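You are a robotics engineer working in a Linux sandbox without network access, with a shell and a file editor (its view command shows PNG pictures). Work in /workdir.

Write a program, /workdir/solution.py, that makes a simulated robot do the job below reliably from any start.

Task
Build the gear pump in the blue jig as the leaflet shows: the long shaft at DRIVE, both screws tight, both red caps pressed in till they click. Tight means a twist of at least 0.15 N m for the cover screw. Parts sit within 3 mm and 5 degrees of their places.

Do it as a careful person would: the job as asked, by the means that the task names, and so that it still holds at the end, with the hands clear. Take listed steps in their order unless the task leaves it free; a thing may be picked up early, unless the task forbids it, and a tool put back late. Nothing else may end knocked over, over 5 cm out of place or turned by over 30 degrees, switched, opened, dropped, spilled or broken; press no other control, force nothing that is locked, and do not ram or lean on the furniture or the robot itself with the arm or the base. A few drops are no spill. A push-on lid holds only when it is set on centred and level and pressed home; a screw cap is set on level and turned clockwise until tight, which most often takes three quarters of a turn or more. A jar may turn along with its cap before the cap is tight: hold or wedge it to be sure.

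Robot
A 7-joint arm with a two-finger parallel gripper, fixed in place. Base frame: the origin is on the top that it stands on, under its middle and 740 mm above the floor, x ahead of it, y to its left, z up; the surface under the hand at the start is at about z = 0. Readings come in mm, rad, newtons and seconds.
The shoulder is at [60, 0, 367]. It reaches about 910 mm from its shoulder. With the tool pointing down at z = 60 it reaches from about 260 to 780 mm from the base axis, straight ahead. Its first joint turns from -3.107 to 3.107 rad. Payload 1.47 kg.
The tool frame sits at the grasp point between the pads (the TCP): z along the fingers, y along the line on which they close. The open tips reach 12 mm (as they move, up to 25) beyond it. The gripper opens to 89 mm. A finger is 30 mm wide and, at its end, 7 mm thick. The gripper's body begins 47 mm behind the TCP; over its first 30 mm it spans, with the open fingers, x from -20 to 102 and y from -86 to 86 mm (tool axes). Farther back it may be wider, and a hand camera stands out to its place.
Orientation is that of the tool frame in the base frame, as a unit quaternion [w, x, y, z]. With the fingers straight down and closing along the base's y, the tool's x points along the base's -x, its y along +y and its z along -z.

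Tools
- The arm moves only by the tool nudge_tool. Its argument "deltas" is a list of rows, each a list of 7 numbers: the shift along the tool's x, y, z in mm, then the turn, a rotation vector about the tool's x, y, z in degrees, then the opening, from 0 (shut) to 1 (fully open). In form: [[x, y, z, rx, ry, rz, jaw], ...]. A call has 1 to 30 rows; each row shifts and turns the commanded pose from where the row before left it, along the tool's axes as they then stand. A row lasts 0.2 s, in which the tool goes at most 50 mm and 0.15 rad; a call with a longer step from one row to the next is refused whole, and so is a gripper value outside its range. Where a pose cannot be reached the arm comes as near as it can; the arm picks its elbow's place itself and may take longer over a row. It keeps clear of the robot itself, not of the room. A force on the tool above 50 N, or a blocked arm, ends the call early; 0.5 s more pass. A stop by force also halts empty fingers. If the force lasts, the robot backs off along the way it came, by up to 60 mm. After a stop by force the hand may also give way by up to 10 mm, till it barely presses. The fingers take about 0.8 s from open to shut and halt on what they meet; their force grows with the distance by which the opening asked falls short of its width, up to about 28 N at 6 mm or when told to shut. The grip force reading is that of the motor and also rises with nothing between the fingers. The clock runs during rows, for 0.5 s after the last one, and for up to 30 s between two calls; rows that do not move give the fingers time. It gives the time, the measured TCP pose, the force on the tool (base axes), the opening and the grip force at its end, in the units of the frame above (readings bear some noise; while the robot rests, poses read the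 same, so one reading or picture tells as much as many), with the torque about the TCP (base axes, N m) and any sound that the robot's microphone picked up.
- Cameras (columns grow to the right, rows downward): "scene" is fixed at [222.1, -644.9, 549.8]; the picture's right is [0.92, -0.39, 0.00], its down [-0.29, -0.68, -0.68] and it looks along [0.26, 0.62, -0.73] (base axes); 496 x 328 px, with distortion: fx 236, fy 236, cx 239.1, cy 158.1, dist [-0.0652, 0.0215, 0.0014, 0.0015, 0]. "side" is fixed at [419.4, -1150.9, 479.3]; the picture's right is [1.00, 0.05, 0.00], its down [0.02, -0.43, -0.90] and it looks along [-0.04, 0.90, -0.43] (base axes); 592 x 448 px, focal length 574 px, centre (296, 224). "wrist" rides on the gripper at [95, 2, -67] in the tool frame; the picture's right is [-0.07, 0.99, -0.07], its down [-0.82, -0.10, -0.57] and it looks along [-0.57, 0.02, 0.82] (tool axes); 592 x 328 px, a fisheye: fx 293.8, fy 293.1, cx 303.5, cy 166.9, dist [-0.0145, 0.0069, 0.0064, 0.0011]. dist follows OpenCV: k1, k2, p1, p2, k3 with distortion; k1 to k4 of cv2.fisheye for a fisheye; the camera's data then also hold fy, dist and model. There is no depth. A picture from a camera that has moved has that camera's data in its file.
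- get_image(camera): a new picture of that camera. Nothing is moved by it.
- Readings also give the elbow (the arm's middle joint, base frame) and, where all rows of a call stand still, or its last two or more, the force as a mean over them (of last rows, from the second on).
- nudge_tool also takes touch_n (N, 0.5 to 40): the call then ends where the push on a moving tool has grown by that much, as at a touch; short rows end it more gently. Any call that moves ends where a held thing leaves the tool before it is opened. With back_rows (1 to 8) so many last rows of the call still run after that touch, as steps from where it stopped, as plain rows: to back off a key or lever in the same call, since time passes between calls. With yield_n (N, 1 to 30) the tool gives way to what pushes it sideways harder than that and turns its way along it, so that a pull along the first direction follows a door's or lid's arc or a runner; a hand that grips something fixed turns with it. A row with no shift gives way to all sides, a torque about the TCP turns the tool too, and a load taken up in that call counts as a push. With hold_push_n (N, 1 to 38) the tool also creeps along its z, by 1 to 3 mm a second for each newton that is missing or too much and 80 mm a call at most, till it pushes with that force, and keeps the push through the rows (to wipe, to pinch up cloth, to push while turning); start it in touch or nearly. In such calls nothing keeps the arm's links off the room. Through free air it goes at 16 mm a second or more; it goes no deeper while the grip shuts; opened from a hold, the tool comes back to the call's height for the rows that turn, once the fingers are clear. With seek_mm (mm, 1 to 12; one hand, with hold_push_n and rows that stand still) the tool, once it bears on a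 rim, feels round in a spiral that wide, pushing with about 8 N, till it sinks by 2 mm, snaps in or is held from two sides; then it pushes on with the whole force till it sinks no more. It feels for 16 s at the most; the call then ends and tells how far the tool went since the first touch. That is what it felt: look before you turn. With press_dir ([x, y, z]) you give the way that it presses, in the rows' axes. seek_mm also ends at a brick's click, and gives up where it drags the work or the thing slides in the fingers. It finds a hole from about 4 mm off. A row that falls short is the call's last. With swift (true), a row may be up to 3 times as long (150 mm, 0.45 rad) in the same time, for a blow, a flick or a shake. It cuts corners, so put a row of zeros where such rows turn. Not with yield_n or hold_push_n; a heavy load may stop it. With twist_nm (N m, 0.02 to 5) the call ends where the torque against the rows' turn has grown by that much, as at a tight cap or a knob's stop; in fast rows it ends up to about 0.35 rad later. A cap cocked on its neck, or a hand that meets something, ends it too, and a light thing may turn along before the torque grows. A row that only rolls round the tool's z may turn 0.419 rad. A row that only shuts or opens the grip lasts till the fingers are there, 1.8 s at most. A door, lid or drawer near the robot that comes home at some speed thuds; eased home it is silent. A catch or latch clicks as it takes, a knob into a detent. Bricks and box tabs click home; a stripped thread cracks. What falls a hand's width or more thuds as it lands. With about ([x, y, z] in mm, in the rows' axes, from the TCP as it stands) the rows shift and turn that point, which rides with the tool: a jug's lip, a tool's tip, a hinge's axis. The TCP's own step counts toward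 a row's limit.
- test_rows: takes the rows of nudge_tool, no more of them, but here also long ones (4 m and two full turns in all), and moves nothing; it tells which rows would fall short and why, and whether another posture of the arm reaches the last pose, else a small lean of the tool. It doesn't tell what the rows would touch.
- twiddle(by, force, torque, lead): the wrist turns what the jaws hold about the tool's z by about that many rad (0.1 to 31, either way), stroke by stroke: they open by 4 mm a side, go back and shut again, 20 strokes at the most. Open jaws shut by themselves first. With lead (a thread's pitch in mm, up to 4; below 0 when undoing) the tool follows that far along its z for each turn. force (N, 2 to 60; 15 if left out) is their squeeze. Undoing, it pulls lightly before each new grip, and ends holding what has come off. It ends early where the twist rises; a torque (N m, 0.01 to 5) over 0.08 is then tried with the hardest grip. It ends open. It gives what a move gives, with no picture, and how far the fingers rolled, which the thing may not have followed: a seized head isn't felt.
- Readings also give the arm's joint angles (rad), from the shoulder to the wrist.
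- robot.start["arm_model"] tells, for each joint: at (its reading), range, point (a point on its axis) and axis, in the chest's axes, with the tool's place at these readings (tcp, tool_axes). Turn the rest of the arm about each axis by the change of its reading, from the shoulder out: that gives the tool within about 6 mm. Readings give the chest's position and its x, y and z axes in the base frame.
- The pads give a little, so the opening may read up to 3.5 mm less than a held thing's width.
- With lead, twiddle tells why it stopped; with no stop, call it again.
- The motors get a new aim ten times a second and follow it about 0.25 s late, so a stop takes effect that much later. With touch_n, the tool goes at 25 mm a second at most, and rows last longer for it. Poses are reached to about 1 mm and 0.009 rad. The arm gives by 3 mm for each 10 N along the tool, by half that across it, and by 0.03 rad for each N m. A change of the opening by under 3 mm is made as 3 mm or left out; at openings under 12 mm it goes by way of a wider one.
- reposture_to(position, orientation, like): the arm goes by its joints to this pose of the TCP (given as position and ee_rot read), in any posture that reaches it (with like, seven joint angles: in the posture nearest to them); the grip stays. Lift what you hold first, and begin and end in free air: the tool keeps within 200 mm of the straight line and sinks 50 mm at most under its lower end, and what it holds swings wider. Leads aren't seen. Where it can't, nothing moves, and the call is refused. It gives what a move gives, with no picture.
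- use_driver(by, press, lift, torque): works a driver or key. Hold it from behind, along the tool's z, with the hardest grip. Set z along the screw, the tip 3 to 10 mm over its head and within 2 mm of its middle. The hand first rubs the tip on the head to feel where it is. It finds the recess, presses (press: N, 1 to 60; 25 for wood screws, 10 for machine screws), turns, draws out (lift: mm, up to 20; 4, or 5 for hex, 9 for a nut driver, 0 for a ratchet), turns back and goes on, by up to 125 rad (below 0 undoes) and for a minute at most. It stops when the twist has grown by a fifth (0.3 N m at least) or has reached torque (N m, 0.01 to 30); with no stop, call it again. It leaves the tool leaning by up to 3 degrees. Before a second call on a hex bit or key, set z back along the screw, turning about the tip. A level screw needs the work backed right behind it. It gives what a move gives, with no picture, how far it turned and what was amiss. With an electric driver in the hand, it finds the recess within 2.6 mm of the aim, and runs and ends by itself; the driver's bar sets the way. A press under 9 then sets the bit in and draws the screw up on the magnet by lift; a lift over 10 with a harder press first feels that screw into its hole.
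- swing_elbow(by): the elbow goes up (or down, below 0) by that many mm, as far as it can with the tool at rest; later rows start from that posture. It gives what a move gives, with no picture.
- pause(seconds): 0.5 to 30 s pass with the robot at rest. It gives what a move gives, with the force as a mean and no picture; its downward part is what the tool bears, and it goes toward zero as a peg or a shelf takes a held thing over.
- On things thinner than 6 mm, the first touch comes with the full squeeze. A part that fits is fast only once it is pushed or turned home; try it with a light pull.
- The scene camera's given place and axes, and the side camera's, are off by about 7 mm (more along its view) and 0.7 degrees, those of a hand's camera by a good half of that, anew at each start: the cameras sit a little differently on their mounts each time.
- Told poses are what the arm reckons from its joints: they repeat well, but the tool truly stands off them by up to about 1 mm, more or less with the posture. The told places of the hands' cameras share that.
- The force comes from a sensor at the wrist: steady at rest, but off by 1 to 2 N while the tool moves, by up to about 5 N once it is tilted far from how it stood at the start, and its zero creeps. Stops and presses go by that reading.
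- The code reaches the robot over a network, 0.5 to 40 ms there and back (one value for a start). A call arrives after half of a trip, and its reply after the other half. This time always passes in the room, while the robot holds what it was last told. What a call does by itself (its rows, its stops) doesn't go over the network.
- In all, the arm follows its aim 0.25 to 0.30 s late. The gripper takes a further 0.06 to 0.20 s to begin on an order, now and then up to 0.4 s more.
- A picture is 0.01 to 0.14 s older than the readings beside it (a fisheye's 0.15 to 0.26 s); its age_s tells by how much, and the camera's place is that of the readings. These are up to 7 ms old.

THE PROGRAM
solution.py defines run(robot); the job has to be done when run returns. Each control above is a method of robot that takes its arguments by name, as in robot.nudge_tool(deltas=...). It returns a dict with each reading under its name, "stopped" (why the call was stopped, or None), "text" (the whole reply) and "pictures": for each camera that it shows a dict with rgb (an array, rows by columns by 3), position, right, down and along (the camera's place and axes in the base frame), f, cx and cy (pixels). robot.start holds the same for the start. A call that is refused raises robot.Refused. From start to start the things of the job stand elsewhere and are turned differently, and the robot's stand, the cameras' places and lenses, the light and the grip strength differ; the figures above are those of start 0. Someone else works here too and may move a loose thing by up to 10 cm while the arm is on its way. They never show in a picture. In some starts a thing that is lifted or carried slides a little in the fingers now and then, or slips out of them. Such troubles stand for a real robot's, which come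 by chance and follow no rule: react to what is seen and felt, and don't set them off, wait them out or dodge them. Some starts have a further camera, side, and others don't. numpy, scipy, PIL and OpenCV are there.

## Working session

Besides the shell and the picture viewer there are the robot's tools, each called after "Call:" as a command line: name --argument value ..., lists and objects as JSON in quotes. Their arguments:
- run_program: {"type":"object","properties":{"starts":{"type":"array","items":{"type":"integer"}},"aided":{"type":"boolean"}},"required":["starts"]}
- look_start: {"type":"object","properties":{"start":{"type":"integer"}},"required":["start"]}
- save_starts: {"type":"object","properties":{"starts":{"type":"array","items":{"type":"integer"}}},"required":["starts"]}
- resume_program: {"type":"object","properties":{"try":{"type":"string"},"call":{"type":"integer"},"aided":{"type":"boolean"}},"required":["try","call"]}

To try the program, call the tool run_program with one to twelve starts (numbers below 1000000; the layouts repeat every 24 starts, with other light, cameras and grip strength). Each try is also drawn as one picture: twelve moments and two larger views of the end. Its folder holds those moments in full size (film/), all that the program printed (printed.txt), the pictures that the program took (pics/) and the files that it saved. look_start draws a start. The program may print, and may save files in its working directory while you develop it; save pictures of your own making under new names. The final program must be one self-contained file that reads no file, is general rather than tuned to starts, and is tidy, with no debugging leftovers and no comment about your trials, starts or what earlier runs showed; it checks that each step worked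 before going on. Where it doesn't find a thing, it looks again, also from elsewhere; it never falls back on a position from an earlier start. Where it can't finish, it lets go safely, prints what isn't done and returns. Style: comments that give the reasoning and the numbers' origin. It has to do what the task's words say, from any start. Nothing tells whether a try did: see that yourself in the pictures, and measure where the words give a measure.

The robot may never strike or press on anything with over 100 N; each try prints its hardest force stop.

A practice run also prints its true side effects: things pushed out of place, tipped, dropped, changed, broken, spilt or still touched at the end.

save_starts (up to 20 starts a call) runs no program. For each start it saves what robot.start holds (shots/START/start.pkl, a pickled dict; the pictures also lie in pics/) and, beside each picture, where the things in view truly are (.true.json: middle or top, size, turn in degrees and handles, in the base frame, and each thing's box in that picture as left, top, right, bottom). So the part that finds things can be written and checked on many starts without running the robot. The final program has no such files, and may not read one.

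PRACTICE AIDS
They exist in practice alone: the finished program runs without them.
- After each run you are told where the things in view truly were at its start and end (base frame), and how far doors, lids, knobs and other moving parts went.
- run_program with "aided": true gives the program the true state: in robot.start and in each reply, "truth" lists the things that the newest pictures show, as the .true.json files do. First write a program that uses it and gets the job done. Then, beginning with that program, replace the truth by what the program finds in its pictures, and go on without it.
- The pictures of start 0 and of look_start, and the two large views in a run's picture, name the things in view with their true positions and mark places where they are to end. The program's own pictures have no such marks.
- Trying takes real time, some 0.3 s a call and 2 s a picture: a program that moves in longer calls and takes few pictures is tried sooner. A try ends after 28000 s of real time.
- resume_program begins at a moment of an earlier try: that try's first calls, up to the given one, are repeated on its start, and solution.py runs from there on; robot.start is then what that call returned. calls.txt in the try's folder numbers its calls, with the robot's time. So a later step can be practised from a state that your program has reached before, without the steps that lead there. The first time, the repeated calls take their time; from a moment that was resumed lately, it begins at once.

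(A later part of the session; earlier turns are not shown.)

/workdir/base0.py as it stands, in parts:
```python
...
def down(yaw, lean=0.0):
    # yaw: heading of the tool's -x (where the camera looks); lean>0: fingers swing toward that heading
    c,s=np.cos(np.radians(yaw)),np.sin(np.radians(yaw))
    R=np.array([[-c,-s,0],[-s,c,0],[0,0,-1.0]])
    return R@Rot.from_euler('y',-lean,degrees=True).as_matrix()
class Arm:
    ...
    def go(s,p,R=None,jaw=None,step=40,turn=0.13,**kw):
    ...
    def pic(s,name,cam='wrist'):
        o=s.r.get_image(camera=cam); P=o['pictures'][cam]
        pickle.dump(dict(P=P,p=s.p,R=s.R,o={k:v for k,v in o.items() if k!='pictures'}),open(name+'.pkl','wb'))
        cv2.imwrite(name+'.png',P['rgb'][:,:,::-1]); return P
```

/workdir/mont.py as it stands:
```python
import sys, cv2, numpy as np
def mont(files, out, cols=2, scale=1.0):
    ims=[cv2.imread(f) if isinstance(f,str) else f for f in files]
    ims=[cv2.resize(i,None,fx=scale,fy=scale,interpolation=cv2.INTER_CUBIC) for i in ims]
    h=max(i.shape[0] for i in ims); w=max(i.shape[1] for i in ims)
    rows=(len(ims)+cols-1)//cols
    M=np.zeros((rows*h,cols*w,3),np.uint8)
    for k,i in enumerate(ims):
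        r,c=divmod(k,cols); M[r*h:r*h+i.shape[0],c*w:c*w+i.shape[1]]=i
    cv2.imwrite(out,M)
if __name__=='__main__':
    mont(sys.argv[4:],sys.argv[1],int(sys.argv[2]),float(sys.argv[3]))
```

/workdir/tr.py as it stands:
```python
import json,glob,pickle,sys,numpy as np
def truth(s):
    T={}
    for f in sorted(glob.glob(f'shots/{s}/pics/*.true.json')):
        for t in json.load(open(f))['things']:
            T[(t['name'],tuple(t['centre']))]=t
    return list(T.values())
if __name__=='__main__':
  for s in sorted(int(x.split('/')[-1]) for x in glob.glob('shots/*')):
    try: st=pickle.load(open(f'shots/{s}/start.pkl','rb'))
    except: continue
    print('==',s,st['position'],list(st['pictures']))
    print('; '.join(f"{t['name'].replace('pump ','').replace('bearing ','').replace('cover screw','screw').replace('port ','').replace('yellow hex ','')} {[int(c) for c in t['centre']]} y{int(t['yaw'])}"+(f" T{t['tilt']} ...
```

Call:
run_program --starts '[0]' --aided true

```text
start 0: the program ran to its end; ended at 12 s after 13 calls; force stops 0; side effects: none; picture: runs/003_start0/film.png
truly, at the start (base frame, mm): pump end plate middle [342.0, -153.0, 9.0], turned 149.0 degrees; pump housing middle [196.0, -393.0, 9.0], turned -89.0 degrees; drive gear middle [283.0, -495.0, 34.0], turned 156.0 degrees; idler gear middle [419.0, -570.0, 27.0], turned -46.0 degrees; pump cover middle [159.0, -193.0, 9.0], turned -30.0 degrees; bearing bush middle [317.0, -226.0, 7.0], turned 28.0 degrees; pump dowel middle [435.0, -456.0, 25.0], turned -46.0 degrees; bearing bush middle [330.0, -565.0, 7.0], turned -9.0 degrees; pump dowel middle [466.0, -488.0, 25.0], turned -46.0 degrees; cover screw middle [445.0, -400.0, 5.0], turned -140.0 degrees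; cover screw middle [480.0, -621.0, 5.0], turned 113.0 degrees; port cap middle [425.0, -273.0, 8.0], turned 129.0 degrees; port cap middle [525.0, -420.0, 18.0], turned -46.0 degrees; leaflet middle [598.0, -152.0, 132.0], turned -40.0 degrees; yellow hex key middle [608.0, -500.0, 62.0], turned -46.0 degrees
truly, at the end (base frame, mm): pump end plate middle [342.0, -153.0, 9.0], turned 149.0 degrees; pump housing middle [196.0, -393.0, 9.0], turned -89.0 degrees; drive gear middle [283.0, -495.0, 34.0], turned 156.0 degrees; idler gear middle [419.0, -570.0, 27.0], turned -46.0 degrees; pump cover middle [159.0, -193.0, 9.0], turned -30.0 degrees; bearing bush middle [317.0, -226.0, 7.0], turned 28.0 degrees; pump dowel middle [435.0, -456.0, 25.0], turned -46.0 degrees; bearing bush middle [330.0, -565.0, 7.0], turned -9.0 degrees; pump dowel middle [466.0, -488.0, 25.0], turned -46.0 degrees; cover screw middle [445.0, -400.0, 5.0], turned -140.0 degrees; cover screw middle [480.0, -621.0, 5.0], turned 113.0 degrees; port cap middle [425.0, -273.0, 8.0], turned 129.0 degrees; port cap middle [525.0, -420.0, 18.0], turned -46.0 degrees; leaflet middle [598.0, -152.0, 132.0], turned -40.0 degrees; yellow hex key middle [608.0, -500.0, 62.0], turned -46.0 degrees
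0, 'foot_top_z': [0.0, 14.0]}, {'name': 'pump dowel', 'centre': [466.0, -488.0, 25.0], 'size': [10.0, 10.0, 42.0], 'yaw': -46.0, 'tilt': 0, 'foot_top_z': [4.0, 46.0]}, {'name': 'cover screw', 'centre': [445.0, -400.0, 5.0], 'size': [13.0, 13.0, 48.0], 'yaw': -140.0, 'tilt': 85, 'foot_top_z': [-5.0, 15.0]}, {'name': 'cover screw', 'centre': [480.0, -621.0, 5.0], 'size': [13.0, 13.0, 48.0], 'yaw': 113.0, 'tilt': 85, 'foot_top_z': [-5.0, 15.0]}, {'name': 'port cap', 'centre': [425.0, -273.0, 8.0], 'size': [16.0, 16.0, 20.0], 'yaw': 129.0, 'tilt': 90, 'foot_top_z': [0.0, 16.0]}, {'name': 'port cap', 'centre': [525.0, -420.0, 18.0], 'size': [16.0, 16.0, 20.0], 'yaw': -46.0, 'tilt': 0, 'foot_top_z': [8.0, 28.0]}, {'name': 'leaflet', 'centre': [598.0, -152.0, 132.0], 'size': [420.0, 193.0, 265.0], 'yaw': -40.0, 'tilt': 0, 'foot_top_z': [0.0, 265.0]}, {'name': 'yellow hex key', 'centre': [608.0, -500.0, 62.0], 'size': [72.0, 18.0, 116.0], 'yaw': -46.0, 'tilt': 0, 'foot_top_z': [4.0, 120.0], 'handles': [[608.0, -500.0, 110.0]]}]
go [ 380 -280  330] -> [ 379.7 -280.3  330.4] rot err [-0.05  0.1  -0.05] None [0.1, 0.0, 0.2] 88.8 t 1.9
time: 1.9
position: [379.7, -280.3, 330.4]
ee_rot: [-0.001, -0.423, 0.906, 0.0]
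contact_force: [0.1, 0.0, 0.2]
wrist_torque: [-0.01, 0.03, 0.0]
width: 88.8
finger_force: 0.1
joint angles: [-0.812, -0.148, 0.089, 2.192, 0.014, 1.096, 1.538]
elbow: [69.0, -3.1, 665.1]
joints allow a turn about the tool's z of: [1.571, -4.538]
chest position: [-0.1, 0.1, 367.0]
chest axes: [[1.0, 0.0, 0.0], [0.0, 1.0, 0.0], [0.0, 0.0, 1.0]] [] ['stopped', 'text', 'time', 'position', 'ee_rot', 'contact_force', 'wrist_torque', 'width', 'finger_force', 'joint angles', 'elbow', "joints allow a turn about the tool's z of", 'chest position', 'chest axes', 'truth', 'pictures']
go [ 496.75 -118.65  270.85] -> [ 496.9 -117.7  270.8] rot err [ 0.12 -0.16 -0.03] None [-0.5, 0.4, 0.0] 88.8 t 3.9
go [ 657.62 -253.63  270.85] -> [ 658.3 -254.4  270.3] rot err [-0.18 -0.05  0.03] None [-0.4, 0.3, -0.1] 88.8 t 5.8
go [ 633.52 -282.36  205.9 ] -> [ 632.7 -281.6  205.5] rot err [ 0.07  0.22 -0.07] None [0.6, 0.4, -0.4] 88.8 t 6.8
go [ 472.65 -147.37  205.9 ] -> [ 474.  -149.1  207.5] rot err [ 0.09 -0.05  0.13] None [0.1, 0.1, -0.1] 88.8 t 9.3
go [ 450.15 -174.18  145.27] -> [ 450.4 -173.7  144.7] rot err [ 0.04 -0.2   0.14] None [0.0, -0.4, -0.4] 88.8 t 10.2
go [ 611.02 -309.17  145.27] -> [ 611.5 -308.3  145.6] rot err [ 0.11 -0.06  0.23] None [0.3, 0.0, 0.5] 88.8 t 12.1
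```

```bash
cd /workdir; ls -R runs/003_start0; cat runs/003_start0/calls.txt; head -c 1500 runs/003_start0/printed.txt; python3 mont.py v/a.png 2 1.6 runs/003_start0/leaf{0,1,3,2,4,5}.png
```

```text
runs/003_start0:
calls.txt
film
film.png
leaf0.pkl
leaf0.png
leaf1.pkl
leaf1.png
leaf2.pkl
leaf2.png
leaf3.pkl
leaf3.png
leaf4.pkl
leaf4.png
leaf5.pkl
leaf5.png
pics
printed.txt
solution.py

runs/003_start0/film:
00_0s.png
01_0s.png
02_6s.png
03_6s.png
04_6s.png
05_6s.png
06_12s.png
07_12s.png
08_12s.png
09_12s.png
10_12s.png
11_12s.png

runs/003_start0/pics:
000_scene.json
000_scene.png
000_side.json
000_side.png
000_wrist.json
000_wrist.png
003_wrist.json
003_wrist.png
006_wrist.json
006_wrist.png
008_wrist.json
008_wrist.png
010_wrist.json
010_wrist.png
012_wrist.json
012_wrist.png
015_wrist.json
015_wrist.png
1 1.9 s nudge_tool
2 3.9 s nudge_tool
3 3.9 s get_image
4 5.8 s nudge_tool
5 5.8 s get_image
6 6.8 s nudge_tool
7 6.8 s get_image
8 9.3 s nudge_tool
9 9.3 s get_image
10 10.2 s nudge_tool
11 10.2 s get_image
12 12.1 s nudge_tool
13 12.1 s get_image
/workdir/runs/003_start0 ['.link', 'solution.py', 'printed.txt', 'pics'] ['Refused', 'start']
[{'name': 'pump end plate', 'centre': [342.0, -153.0, 9.0], 'size': [92.0, 54.0, 18.0], 'yaw': 149.0, 'tilt': 0, 'foot_top_z': [0.0, 18.0]}, {'name': 'pump housing', 'centre': [196.0, -393.0, 9.0], 'size': [92.0, 54.0, 18.0], 'yaw': -89.0, 'tilt': 0, 'foot_top_z': [0.0, 18.0]}, {'name': 'drive gear', 'centre': [283.0, -495.0, 34.0], 'size': [30.0, 29.0, 68.0], 'yaw': 156.0, 'tilt': 0, 'foot_top_z': [0.0, 67.0]}, {'name': 'idler gear', 'centre': [419.0, -570.0, 27.0], 'size': [30.0, 29.0, 42.0], 'yaw': -46.0, 'tilt': 0, 'foot_top_z': [6.0, 47.0]}, {'name': 'pump cover', 'centre': [159.0, -193.0, 9.0], 'size': [92.0, 54.0, 18.0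], 'yaw': -30.0, 'tilt': 0, 'foot_top_z': [0.0, 17.0]}, {'name': 'bearing bush', 'centre': [317.0, -226.0, 7.0], 'size': [18.0, 18.0, 14.0], 'yaw': 28.0, 'tilt': 0, 'foot_top_z': [0.0, 14.0]}, {'name': 'pump dowel', 'centre': [435.0, -456.0, 25.0], 'size': [10.0, 10.0, 42.0], 'yaw': -46.0, 'tilt': 0, 'foot_top_z': [4.0, 46.0]}, {'name': 'bearing bush', 'centre': [330.0, -565.0, 7.0], 'size': [18.0, 18.0, 14.0], 'yaw': -9.0, 'tilt': 0, 'foot_top_z': [0.0, 14.0]}, {'name': 'pump dowel', 'centre': [466.0, -488.0, 25.0], 'size': [10.0, 10.0, 42.0], 'yaw': -46.0, 'tilt': 0, 'foot_top_z': [4.0, 46.0]}, {'name': 'cover screw', 'centre': [445.0, -400.0, 5.0], 'size': [13.0, 13.0, 48.0], 'yaw': -140.0, 'tilt': 85, 'foot_top_z': [-5.0, 15.0]}, {'name': 'cover screw', 'cent
```

View /workdir/v/a.png

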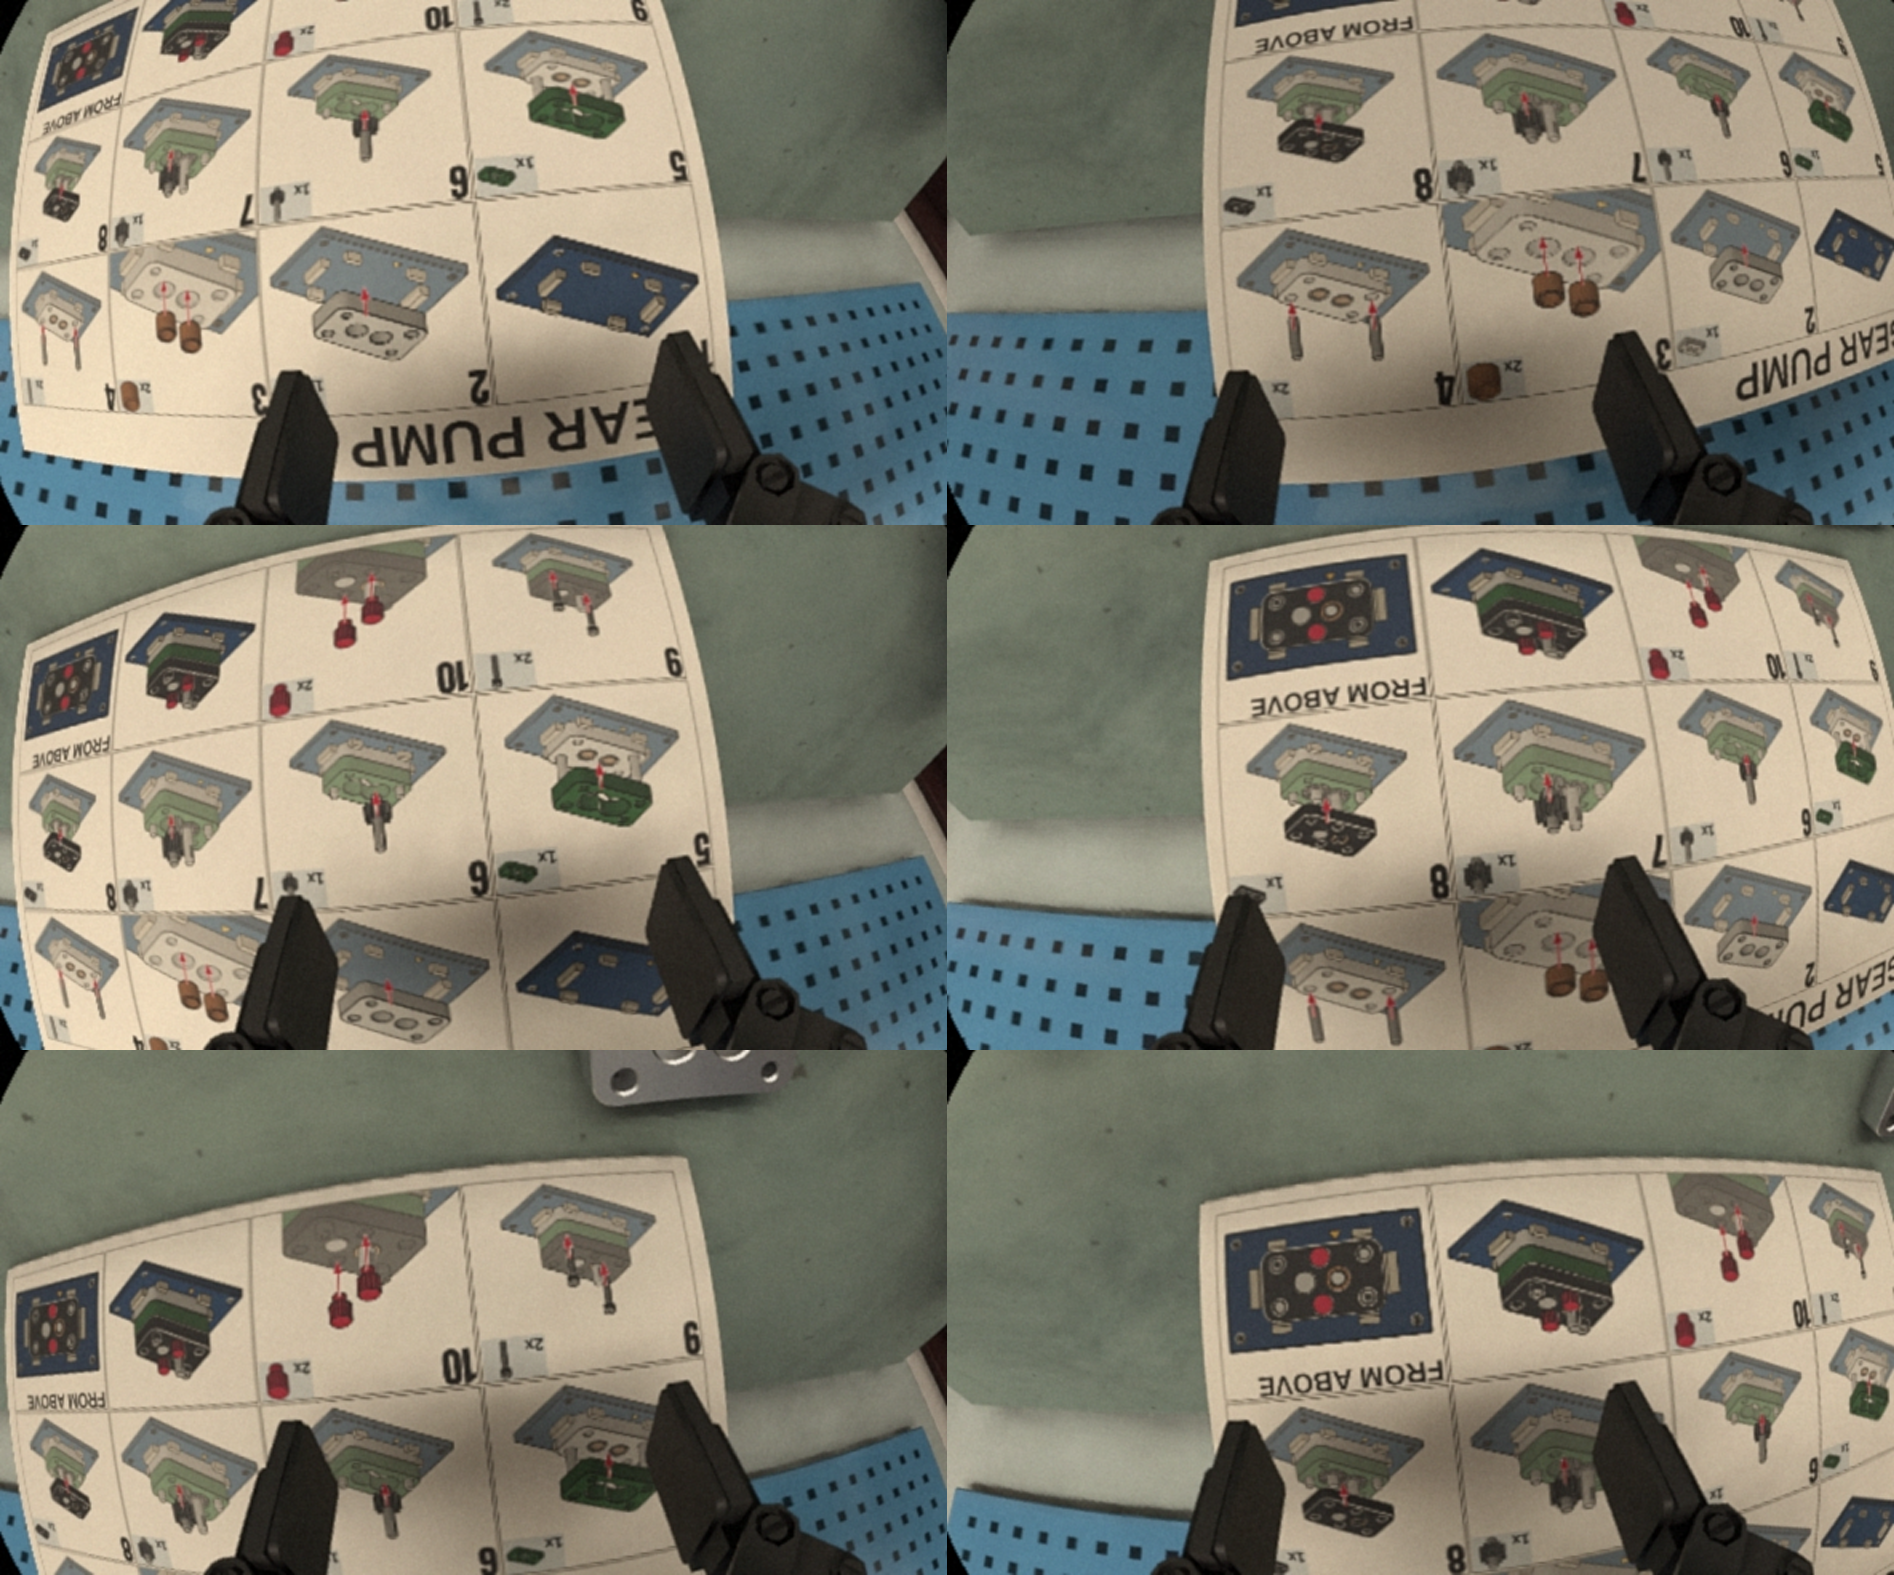

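```bash
cd /workdir; cat base0.py > solution.py; cat >> solution.py <<'EOF'
def run(robot):
    a=Arm(robot)
    cam=np.array([95,2,-67.])
    def view(name,t,yaw,lean=-35,d=160):
        R=down(yaw,lean); look=R@np.array([-0.57,0.02,0.82])
        p=np.array(t)-look*d-R@cam
        a.go(p,R); a.pic(name)
    a.go([380,-280,300],down(-46,0))
    view('jig0',[345,-335,10],-46,d=220)
    view('jig1',[345,-335,10],-46,d=150)
    view('plate0',[342,-153,18],-46,d=150)
    view('plate1',[342,-153,18],-46,0,d=150)
    view('cover0',[159,-193,18],-46,d=150)
    view('cover1',[159,-193,18],-46,0,d=170)
    view('house0',[196,-393,18],-46,d=150)
    view('house1',[196,-393,18],-46,0,d=170)
    view('drive0',[283,-495,45],-46,d=160)
    view('drive1',[283,-495,35],-46,0,d=190)
    view('idler0',[400,-550,30],-46,d=170)
    view('screw0',[480,-621,5],-46,d=160)
    view('rack0',[480,-500,20],-46,d=260)
    view('cap0',[425,-273,8],-46,d=155)
    view('bush0',[317,-226,8],-46,d=155)
    a.go([380,-280,200],down(44,0))
    view('jig2',[345,-335,10],44,0,d=170)
    view('jig3',[345,-335,10],44,-35,d=150)
    view('rack1',[480,-500,20],44,d=230)
    view('key0',[608,-500,80],44,10,d=210)
EOF
```

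```text
(no output)
```

Call:
run_program --starts '[0]'

```text
start 0: the program ran to its end; ended at 30 s after 40 calls; force stops 0; side effects: none; picture: runs/004_start0/film.png
truly, at the start (base frame, mm): pump end plate middle [342.0, -153.0, 9.0], turned 149.0 degrees; pump housing middle [196.0, -393.0, 9.0], turned -89.0 degrees; drive gear middle [283.0, -495.0, 34.0], turned 156.0 degrees; idler gear middle [419.0, -570.0, 27.0], turned -46.0 degrees; pump cover middle [159.0, -193.0, 9.0], turned -30.0 degrees; bearing bush middle [317.0, -226.0, 7.0], turned 28.0 degrees; pump dowel middle [435.0, -456.0, 25.0], turned -46.0 degrees; bearing bush middle [330.0, -565.0, 7.0], turned -9.0 degrees; pump dowel middle [466.0, -488.0, 25.0], turned -46.0 degrees; cover screw middle [445.0, -400.0, 5.0], turned -140.0 degrees; cover screw middle [480.0, -621.0, 5.0], turned 113.0 degrees; port cap middle [425.0, -273.0, 8.0], turned 129.0 degrees; port cap middle [525.0, -420.0, 18.0], turned -46.0 degrees; leaflet middle [598.0, -152.0, 132.0], turned -40.0 degrees; yellow hex key middle [608.0, -500.0, 62.0], turned -46.0 degrees
truly, at the end (base frame, mm): pump end plate middle [342.0, -153.0, 9.0], turned 149.0 degrees; pump housing middle [196.0, -393.0, 9.0], turned -89.0 degrees; drive gear middle [283.0, -495.0, 34.0], turned 156.0 degrees; idler gear middle [419.0, -570.0, 27.0], turned -46.0 degrees; pump cover middle [159.0, -193.0, 9.0], turned -30.0 degrees; bearing bush middle [317.0, -226.0, 7.0], turned 28.0 degrees; pump dowel middle [435.0, -456.0, 25.0], turned -46.0 degrees; bearing bush middle [330.0, -565.0, 7.0], turned -9.0 degrees; pump dowel middle [466.0, -488.0, 25.0], turned -46.0 degrees; cover screw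 middle [445.0, -400.0, 5.0], turned -140.0 degrees; cover screw middle [480.0, -621.0, 5.0], turned 113.0 degrees; port cap middle [425.0, -273.0, 8.0], turned 129.0 degrees; port cap middle [525.0, -420.0, 18.0], turned -46.0 degrees; yellow hex key middle [608.0, -500.0, 62.0], turned -46.0 degrees; leaflet middle [604.0, -154.0, 132.0], turned -40.0 degrees
go [ 380 -280  300] -> [ 380.8 -280.2  299.9] rot err [-0.26 -0.02  0.16] None [-0.2, 0.0, 0.6] 88.8 t 2.0
go [ 368.28 -368.32  120.33] -> [ 369.3 -352.3  153.9] rot err [ 0.37 -6.61  0.  ] None [-0.3, 0.5, -0.1] 88.8 t 3.7
go [ 369.12 -367.18   50.42] -> [ 369.8 -351.9  151.8] rot err [ 0.23 -6.67 -0.04] None [-0.3, 0.5, -0.1] 88.8 t 4.5
go [ 366.12 -185.18   58.42] -> [ 366.2 -185.8   58.4] rot err [ 0.15  0.12 -0.14] None [0.2, 0.2, -0.5] 88.8 t 6.8
go [ 345.   -163.31   74.  ] -> [ 345.5 -162.9   74.4] rot err [0.04 0.11 0.01] None [0.0, 0.2, -0.3] 88.8 t 8.3
go [ 183.12 -225.18   58.42] -> [ 182.3 -224.9   57.6] rot err [-0.42 -0.08  0.17] None [0.1, -0.1, -0.2] 88.8 t 9.9
go [ 153.8  -195.38   90.4 ] -> [ 163.9 -205.4   79.4] rot err [ 0.03 11.83 -0.09] None [0.2, 0.4, -0.3] 88.8 t 11.2
go [ 220.12 -425.18   58.42] -> [ 203.3 -362.6   65. ] rot err [ 0.19 -6.56  0.21] None [0.5, 0.2, -0.3] 88.8 t 13.6
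go [ 190.8  -395.38   90.4 ] -> [ 191.6 -394.5   90.6] rot err [0.04 0.11 0.05] None [0.4, 0.1, 0.0] 88.8 t 14.9
go [ 307.   -527.34   95.41] -> [ 210.9 -416.6   91. ] rot err [  0.04 -29.04   0.  ] None [0.3, 0.2, -0.1] 88.8 t 15.6
go [ 269.59 -489.46  123.8 ] -> [ 213.7 -418.1   92.1] rot err [ 0.15  5.92 -0.52] None [0.1, 0.2, -0.2] 88.8 t 16.4
go [ 423.88 -582.5    90.4 ] -> [ 214.8 -418.6   91.7] rot err [  0.15 -29.14  -0.5 ] None [0.0, -0.1, 0.1] 88.8 t 17.1
go [ 504.   -653.34   55.41] -> [ 216.3 -419.1   91.8] rot err [  0.3  -29.08  -0.46] None [0.3, 0.0, -0.2] 88.8 t 17.9
go [ 502.8  -533.98  170.27] -> [ 221.  -419.5   92.6] rot err [  0.66 -28.55  -0.84] None [0.2, 0.2, -0.3] 88.8 t 18.6
go [ 449.06 -305.26   53.42] -> [ 426.9 -314.9   57.5] rot err [ 0.01 -2.91 -0.45] None [0.3, 0.1, -0.3] 88.8 t 20.5
go [ 341.06 -258.26   53.42] -> [ 340.7 -258.7   53.5] rot err [-0.04 -0.21  0.02] None [-0.2, 0.0, 0.0] 88.8 t 21.8
go [ 380 -280  200] -> [ 379.6 -280.2  199.7] rot err [-0.24  0.28 -0.2 ] None [0.4, 0.1, -0.2] 88.8 t 25.0
go [ 347.38 -340.2    82.4 ] -> [ 348.8 -340.    82.3] rot err [-0.02 -0.26 -0.05] None [0.1, 0.2, 0.0] 88.8 t 26.3
go [ 377.18 -310.88   50.42] -> [ 377.  -311.9   51.1] rot err [0.11 0.01 0.59] None [-0.2, 0.1, -0.2] 88.8 t 27.8
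go [ 513.48 -476.84  140.31] -> [ 506.9 -468.5  135. ] rot err [-0.16  0.21 -0.03] None [-0.5, 0.2, -0.1] 88.8 t 29.6
go [ 581.67 -534.05  179.31] -> [ 507.7 -468.3  135. ] rot err [-0.02 45.13 -0.09] None [0.0, 0.2, -0.1] 88.8 t 30.3
```

```bash
cd /workdir; python3 mont.py v/a.png 2 1.6 runs/004_start0/{jig0,jig3,jig2,plate0,cover0,house1,cap0,rack1}.png; python3 - <<'EOF'
import pickle
for n in 'jig0 jig1 plate0 cover1 house0 drive0 drive1 cap0 rack1 key0'.split():
    d=pickle.load(open(f'/workdir/runs/004_start0/{n}.pkl','rb')); print(n,d['o']['joint angles'],d['o']['elbow'])
print(d['o']['text'])
EOF
```

```text
Traceback (most recent call last):
  File "<stdin>", line 3, in <module>
KeyError: 'joint angles'
```

View /workdir/v/a.png

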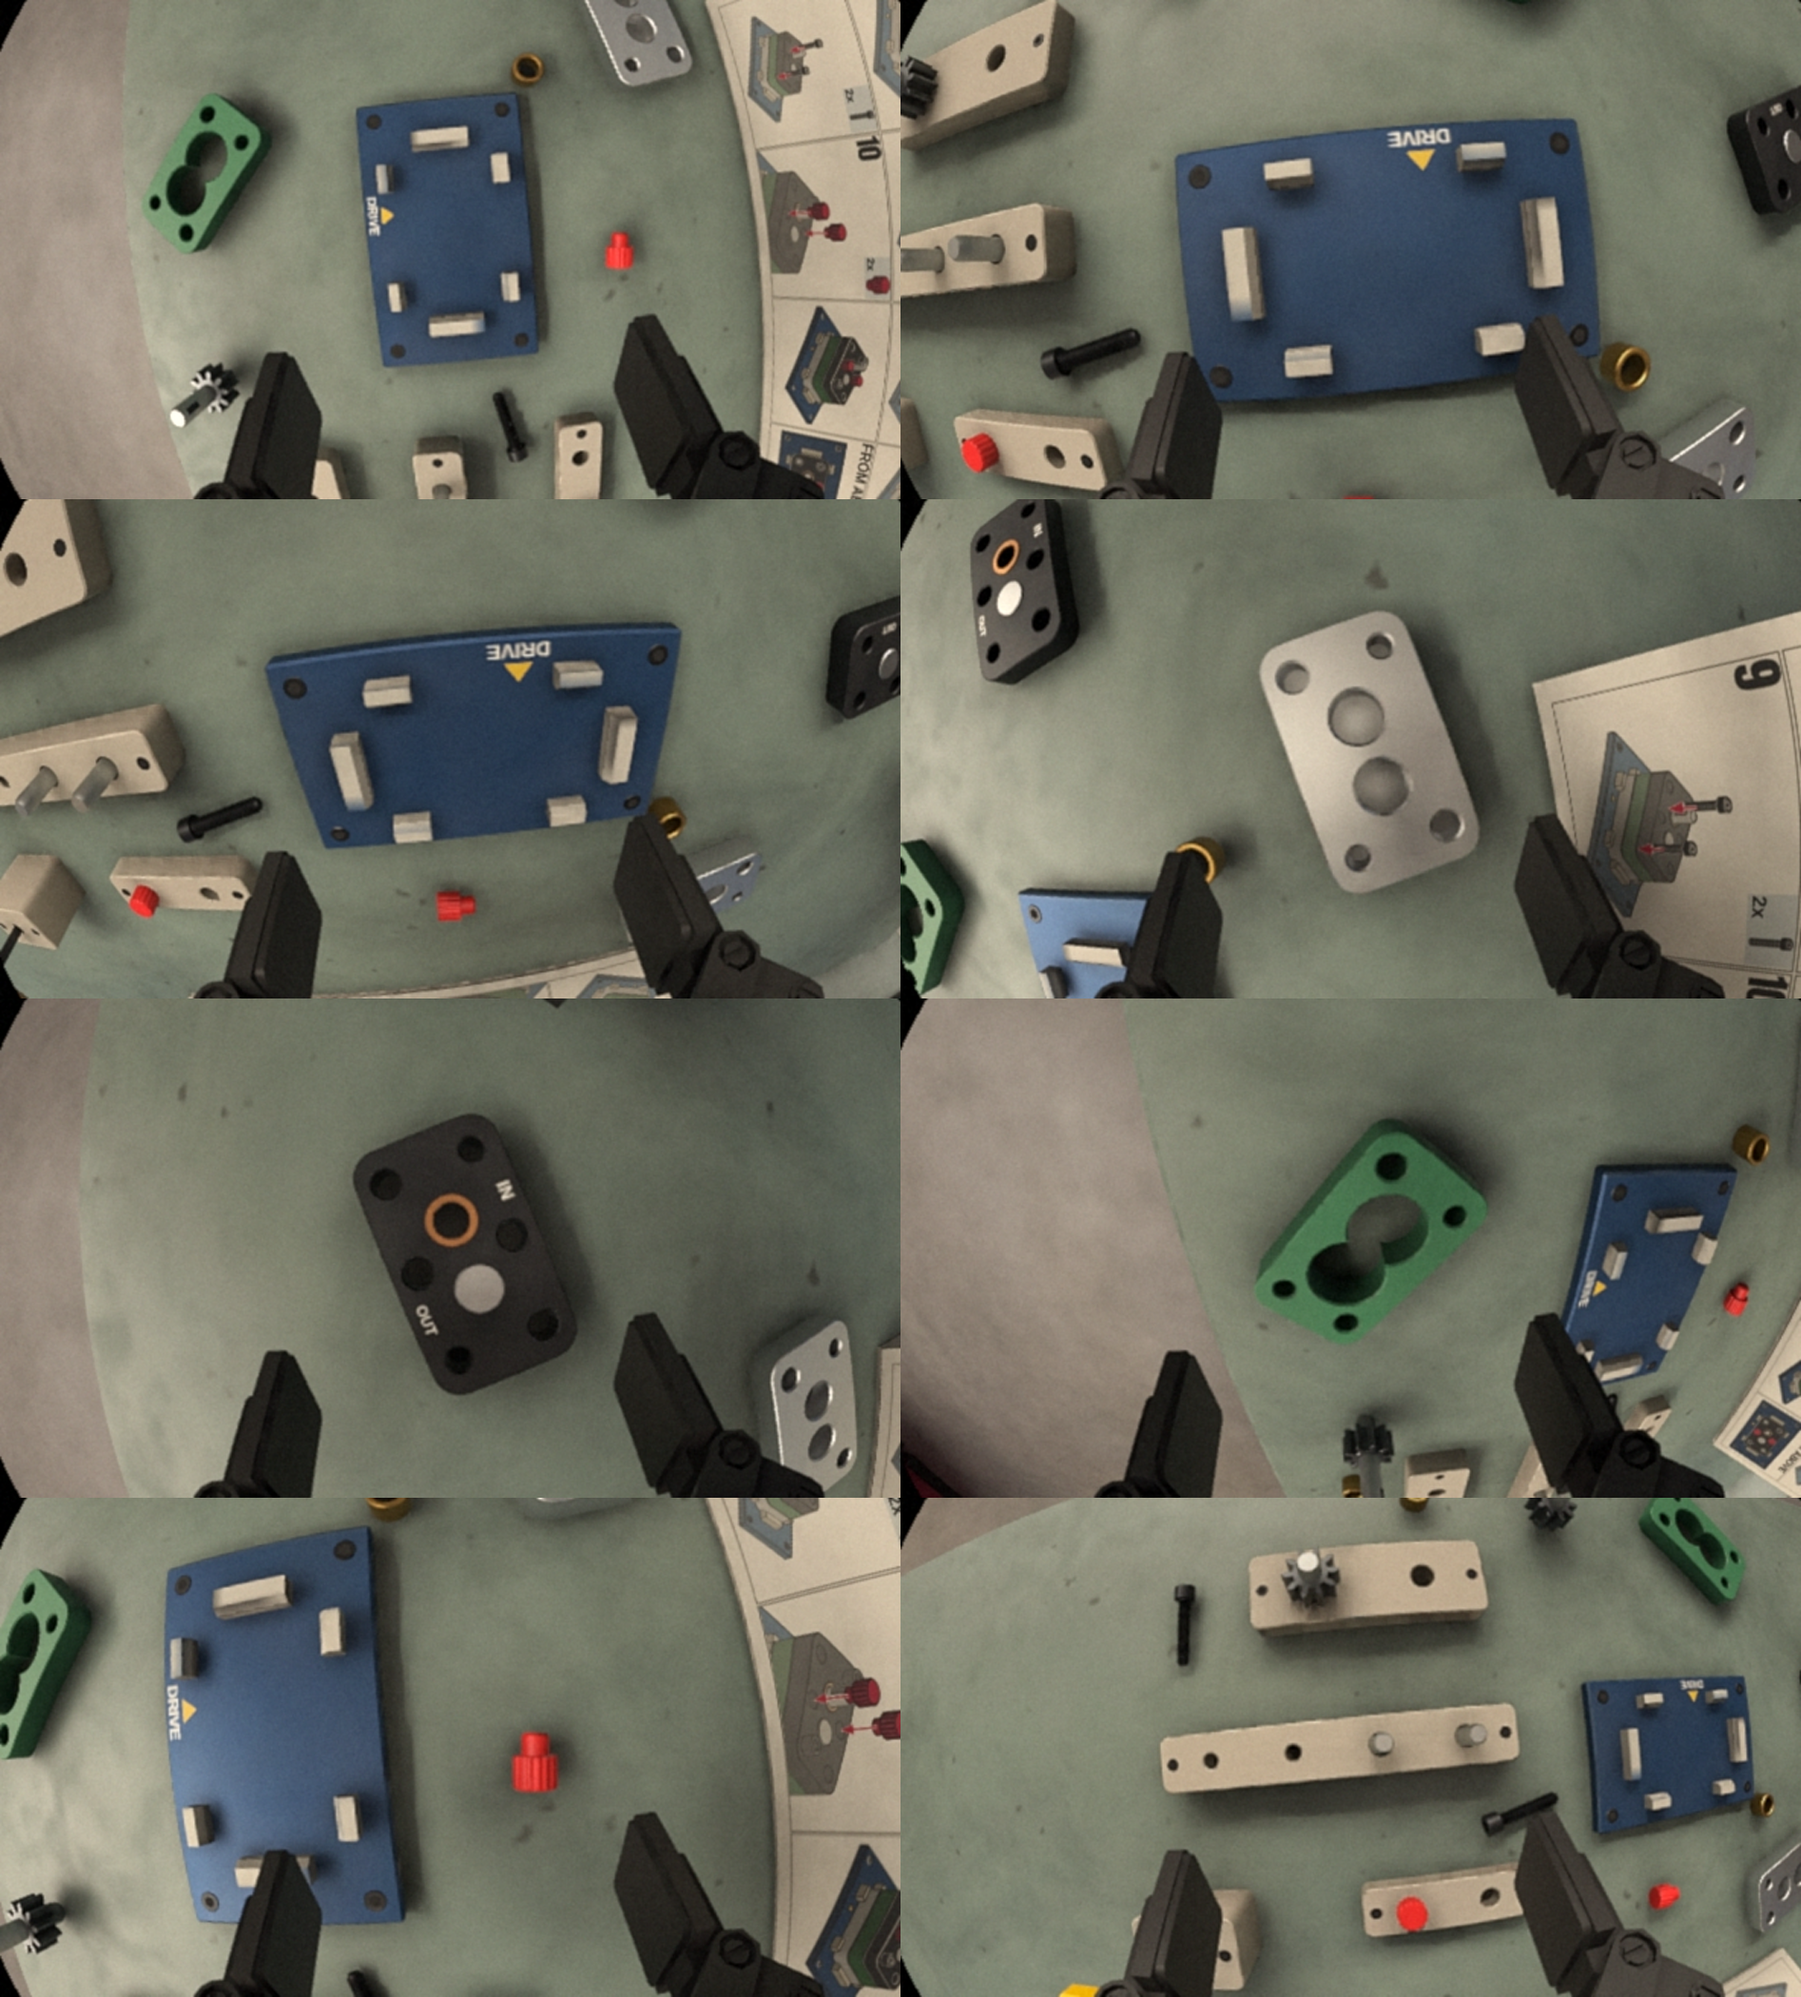

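View /workdir/runs/004_start0/film.png

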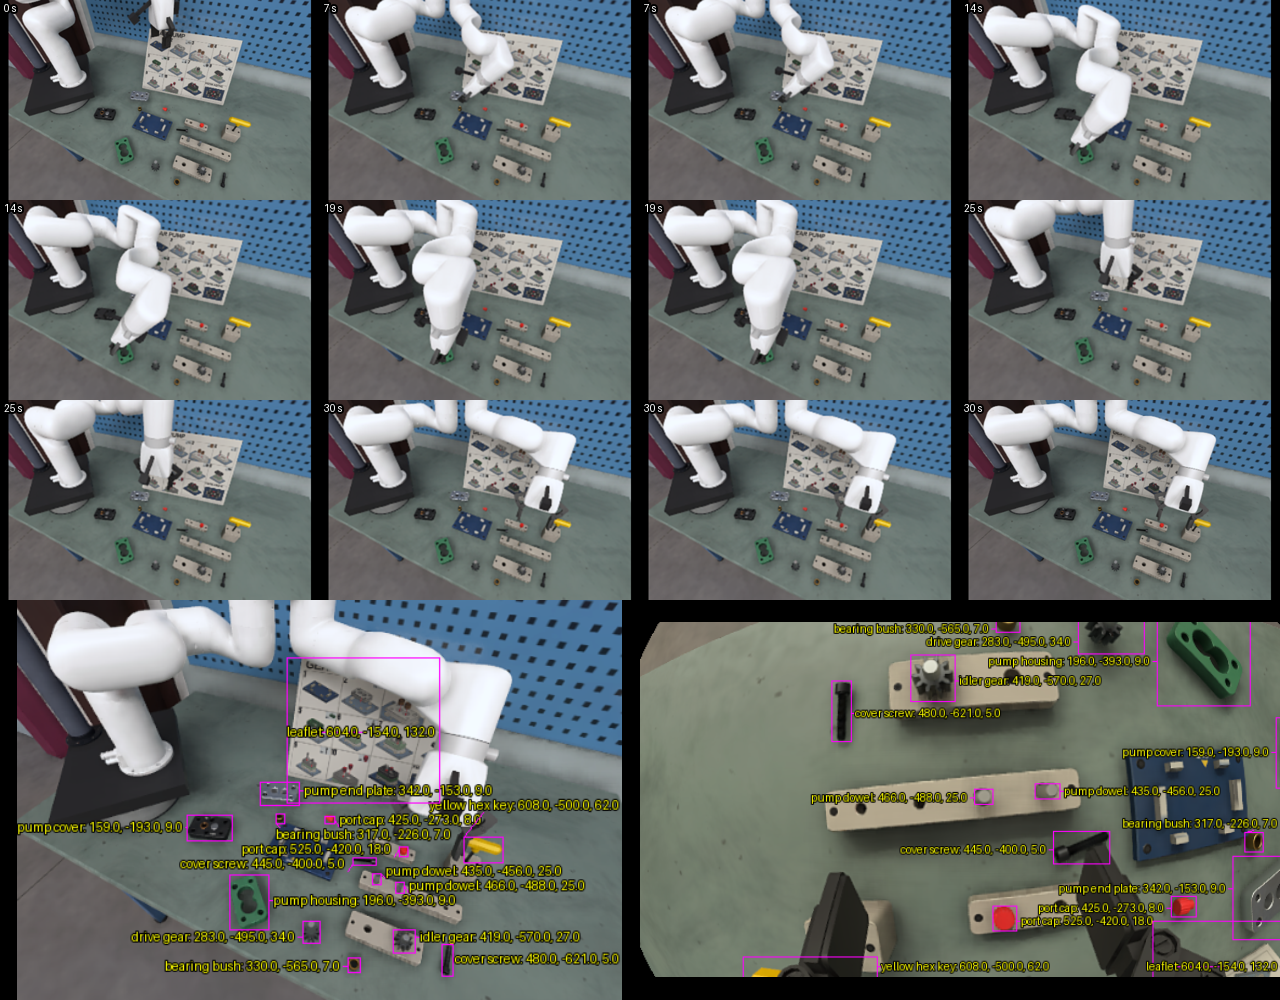

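Call:
save_starts --starts '[24,25,26,28,29,30,31,48,51,1000,1001]'

```text
shots/24: start.pkl, pics/000_scene.true.json, pics/000_wrist.true.json, pics/000_side.true.json
shots/25: start.pkl, pics/000_scene.true.json, pics/000_wrist.true.json, pics/000_side.true.json
shots/26: start.pkl, pics/000_scene.true.json, pics/000_wrist.true.json, pics/000_side.true.json
shots/28: start.pkl, pics/000_scene.true.json, pics/000_wrist.true.json, pics/000_side.true.json
shots/29: start.pkl, pics/000_scene.true.json, pics/000_wrist.true.json, pics/000_side.true.json
shots/30: start.pkl, pics/000_scene.true.json, pics/000_wrist.true.json, pics/000_side.true.json
shots/31: start.pkl, pics/000_scene.true.json, pics/000_wrist.true.json, pics/000_side.true.json
shots/48: start.pkl, pics/000_scene.true.json, pics/000_wrist.true.json, pics/000_side.true.json
shots/51: start.pkl, pics/000_scene.true.json, pics/000_wrist.true.json, pics/000_side.true.json
shots/1000: start.pkl, pics/000_scene.true.json, pics/000_wrist.true.json, pics/000_side.true.json
shots/1001: start.pkl, pics/000_scene.true.json, pics/000_wrist.true.json, pics/000_side.true.json
```

```bash
cd /workdir; python3 tr.py | grep -A1 -E "^== (24|25|26|28|31|48|51|1000|1001) " | grep -v '^--'; python3 - <<'EOF'
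import pickle,glob
for s in [0,1,2,4,5,6,7,8,9,10,24,27]:
    st=pickle.load(open(f'/workdir/shots/{s}/start.pkl','rb'))
    w=st['pictures']['wrist']; sc=st['pictures']['scene']
    print(s,st['chest position'],st['ee_rot'],st['joint angles'],st['width'],w['rgb'].shape,w['f'],w['cx'],w['cy'],sc['rgb'].shape,sc['f'],sc.get('model'),sc['position'])
EOF
```

```text
== 24 [301.5, -259.6, 277.0] ['scene', 'wrist', 'side']
bush [317, -226, 7] y28; bush [330, -565, 7] y-9; screw [445, -400, 5] y-140 T85; screw [480, -621, 5] y113 T85; drive gear [283, -495, 34] y156; idler gear [419, -570, 27] y-46; leaflet [598, -152, 132] y-40; cap [425, -273, 8] y129 T90; cap [525, -420, 18] y-46; cover [159, -193, 9] y-30; dowel [435, -456, 25] y-46; dowel [466, -488, 25] y-46; end plate [342, -153, 9] y149; housing [196, -393, 9] y-89; key [608, -500, 62] y-46
== 25 [522.0, -112.7, 255.9] ['scene', 'wrist', 'side']
bush [343, -97, -1] y104; bush [344, -51, -1] y93; screw [721, 118, -3] y-98 T85; screw [827, -106, -3] y22 T85; drive gear [541, -123, 26] y-73; idler gear [756, -62, 7] y-44 T90; leaflet [583, 289, 125] y3; cap [609, 31, 0] y-22 T90; cap [650, 25, 0] y-131 T90; cover [367, 58, 1] y82; dowel [628, -18, 17] y0; dowel [672, -18, 17] y0; end plate [433, -114, 1] y156; housing [525, 79, 1] y-176; key [779, 76, 54] y0
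== 26 [126.1, -482.0, 302.8] ['scene', 'wrist', 'side']
bush [367, -228, -1] y25; bush [147, -132, -1] y16; screw [487, -509, 20] y-43; screw [520, -539, 20] y-43; drive gear [323, -632, 3] y-35 T115; idler gear [383, -471, 13] y-42; cap [495, -296, 0] y-121 T90; cap [524, -468, 0] y-59 T90; cover [276, -118, 1] y50; dowel [423, -450, 17] y-43; dowel [455, -479, 17] y-43; end plate [179, -274, 1] y-44; housing [222, -380, 1] y-122
== 28 [400.5, -138.9, 340.2] ['scene', 'wrist', 'side']
bush [233, -154, 0] y87; bush [339, -414, 0] y32; screw [542, -520, -2] y8 T85; screw [549, -650, -2] y-176 T85; drive gear [398, -421, 6] y133 T103; idler gear [431, -536, 14] y67; leaflet [621, -176, 126] y-52; cap [501, -264, 1] y65 T90; cap [586, -423, 1] y-61 T90; cover [230, -447, 2] y-7; dowel [441, -469, 18] y-49; dowel [470, -502, 18] y-49; end plate [214, -289, 2] y145; housing [397, -269, 2] y124
== 31 [453.9, -91.5, 308.7] ['scene', 'wrist', 'side']
bush [513, -137, 6] y104; bush [641, 12, 6] y-163; screw [790, 32, 4] y-40 T85; screw [859, 29, 4] y-76 T85; drive gear [708, -207, 32] y-144; idler gear [867, -117, 19] y-109; cap [659, -41, 7] y98 T90; cap [745, 70, 17] y2; cover [356, -16, 7] y4; dowel [712, -21, 24] y2; dowel [756, -19, 24] y2; end plate [537, 114, 8] y124; housing [609, -126, 8] y158
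== 48 [450.6, -224.4, 278.5] ['scene', 'wrist', 'side']
bush [317, -226, 7] y28; bush [330, -565, 7] y-9; screw [445, -400, 5] y-140 T85; screw [480, -621, 5] y113 T85; drive gear [283, -495, 34] y156; idler gear [419, -570, 27] y-46; leaflet [598, -152, 132] y-40; cap [425, -273, 8] y129 T90; cap [525, -420, 18] y-46; cover [159, -193, 9] y-30; dowel [435, -456, 25] y-46; dowel [466, -488, 25] y-46; end plate [342, -153, 9] y149; housing [196, -393, 9] y-89; key [608, -500, 62] y-46
== 51 [387.7, 356.4, 245.6] ['scene', 'wrist', 'side']
bush [603, 99, -2] y-138; bush [579, 277, -2] y-130; screw [411, 39, -4] y163 T85; screw [253, 79, -4] y-75 T85; drive gear [487, 340, 25] y-41; idler gear [432, 382, 12] y-170; cap [367, 28, -1] y-89 T90; cap [295, 179, -1] y145 T90; cover [755, 355, 0] y167; dowel [400, 225, 16] y178; dowel [356, 226, 16] y178; end plate [770, 164, 0] y12; housing [692, 30, 0] y-21; key [246, 135, 53] y178
== 1000 [349.6, -196.5, 251.3] ['scene', 'wrist', 'side']
bush [313, -205, 1] y-148; bush [306, -141, 1] y9; screw [553, -423, -1] y44 T85; screw [572, -567, -1] y-74 T85; drive gear [348, -554, 6] y138 T107; idler gear [465, -519, 21] y-40; leaflet [631, -100, 127] y-35; cap [559, -249, 2] y61 T90; cap [614, -287, 2] y137 T90; cover [275, -399, 3] y71; dowel [468, -404, 19] y-40; dowel [502, -432, 19] y-40; end plate [181, -130, 3] y151; housing [195, -326, 3] y-36; key [645, -428, 56] y-40
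== 1001 [340.9, -269.3, 241.2] ['scene', 'wrist', 'side']
bush [447, -363, 0] y8; bush [204, -134, 0] y-9; screw [594, -491, -2] y19 T85; screw [479, -495, -2] y-159 T85; drive gear [455, -533, 26] y-38; idler gear [558, -617, 13] y94; leaflet [602, 8, 125] y-42; cap [470, -428, 1] y-124 T90; cap [660, -356, 11] y-39; cover [591, -248, 1] y159; dowel [576, -403, 18] y-39; dowel [610, -431, 18] y-39; end plate [359, -396, 2] y-75; housing [434, -157, 2] y-46
0 [-0.1, 0.1, 367.0] [0.0, -0.001, 1.0, 0.0] [-0.78, -0.162, 0.314, 2.264, 0.058, 1.033, 2.641] 88.8 (328, 592, 3) 293.8 303.5 166.9 (328, 496, 3) 236.0 radial [ 222.1 -644.9  549.8]
1 [-0.0, -0.1, 367.2] [0.0, 0.0, 1.0, 0.0] [0.061, 0.11, 0.4, 2.107, -0.052, 0.934, -2.651] 88.7 (328, 592, 3) 287.4 295.3 165.3 (328, 496, 3) 215.5 radial [ 225.8 -497.5  703.7]
2 [0.2, 0.1, 366.9] [0.0, 0.001, 1.0, 0.001] [-1.363, -0.084, 0.04, 2.281, 0.005, 0.946, 1.817] 88.8 (328, 592, 3) 256.4 283.0 161.0 (328, 496, 3) 262.1 radial [ 398.4 -646.9  705.5]
4 [-0.0, 0.1, 367.0] [0.0, -0.001, 1.0, 0.001] [-1.089, 0.147, -0.094, 2.079, 0.017, 0.92, 1.948] 88.8 (328, 592, 3) 251.0 278.2 169.6 (328, 496, 3) 227.2 radial [ 398.  -500.1  541.6]
5 [0.1, 0.2, 367.1] [0.0, 0.0, 1.0, 0.0] [-1.567, 0.129, -0.042, 2.058, 0.007, 0.955, 1.529] 89.0 (328, 592, 3) 267.4 289.4 162.2 (328, 496, 3) 218.7 radial [ 396.4 -650.2  704. ]
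6 [0.1, 0.1, 366.9] [0.0, 0.0, 1.0, 0.0] [-0.923, -0.421, 0.267, 2.426, 0.12, 1.127, 2.412] 88.8 (328, 592, 3) 265.2 296.1 168.8 (328, 496, 3) 256.1 radial [  54.3 -647.9  706.4]
7 [0.2, -0.1, 367.1] [0.0, 0.0, 1.0, 0.0] [1.78, -0.705, -1.279, 2.271, -0.724, 1.215, -2.258] 88.7 (328, 592, 3) 285.2 297.5 161.5 (328, 496, 3) 210.8 radial [ 220.7 -642.8  551.3]
8 [-0.0, 0.0, 366.9] [0.001, 0.0, 1.0, 0.0] [1.424, -0.71, -1.311, 2.33, -0.757, 1.157, -2.588] 88.9 (328, 592, 3) 280.1 305.4 167.3 (328, 496, 3) 215.6 radial [ 221.8 -495.4  540.3]
9 [0.0, -0.1, 367.0] [0.0, 0.0, 1.0, 0.0] [-1.899, -0.852, 1.307, 1.983, 0.817, 1.487, 2.335] 88.8 (328, 592, 3) 300.5 298.9 159.1 (328, 496, 3) 287.5 radial [  55.  -647.8  708.1]
10 [-0.0, -0.3, 366.9] [0.0, 0.0, 1.0, 0.0] [-0.93, -0.284, 0.311, 2.306, 0.096, 1.108, 2.466] 89.0 (328, 592, 3) 261.5 288.9 170.8 (328, 496, 3) 250.6 radial [  54.7 -645.6  544.2]
24 [0.1, -0.0, 367.1] [0.0, 0.0, 1.0, 0.0] [-0.92, -0.33, 0.094, 2.524, 0.038, 0.946, 2.29] 88.8 (328, 592, 3) 286.8 278.2 163.4 (328, 496, 3) 264.6 radial [  55.  -648.2  549.5]
27 [0.2, 0.1, 367.1] [0.0, 0.001, 1.0, 0.0] [0.969, -0.038, -0.499, 2.112, -0.021, 1.063, -2.662] 88.8 (328, 592, 3) 284.1 289.1 161.4 (328, 496, 3) 264.4 radial [ 55.3 496.3 542.5]
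```

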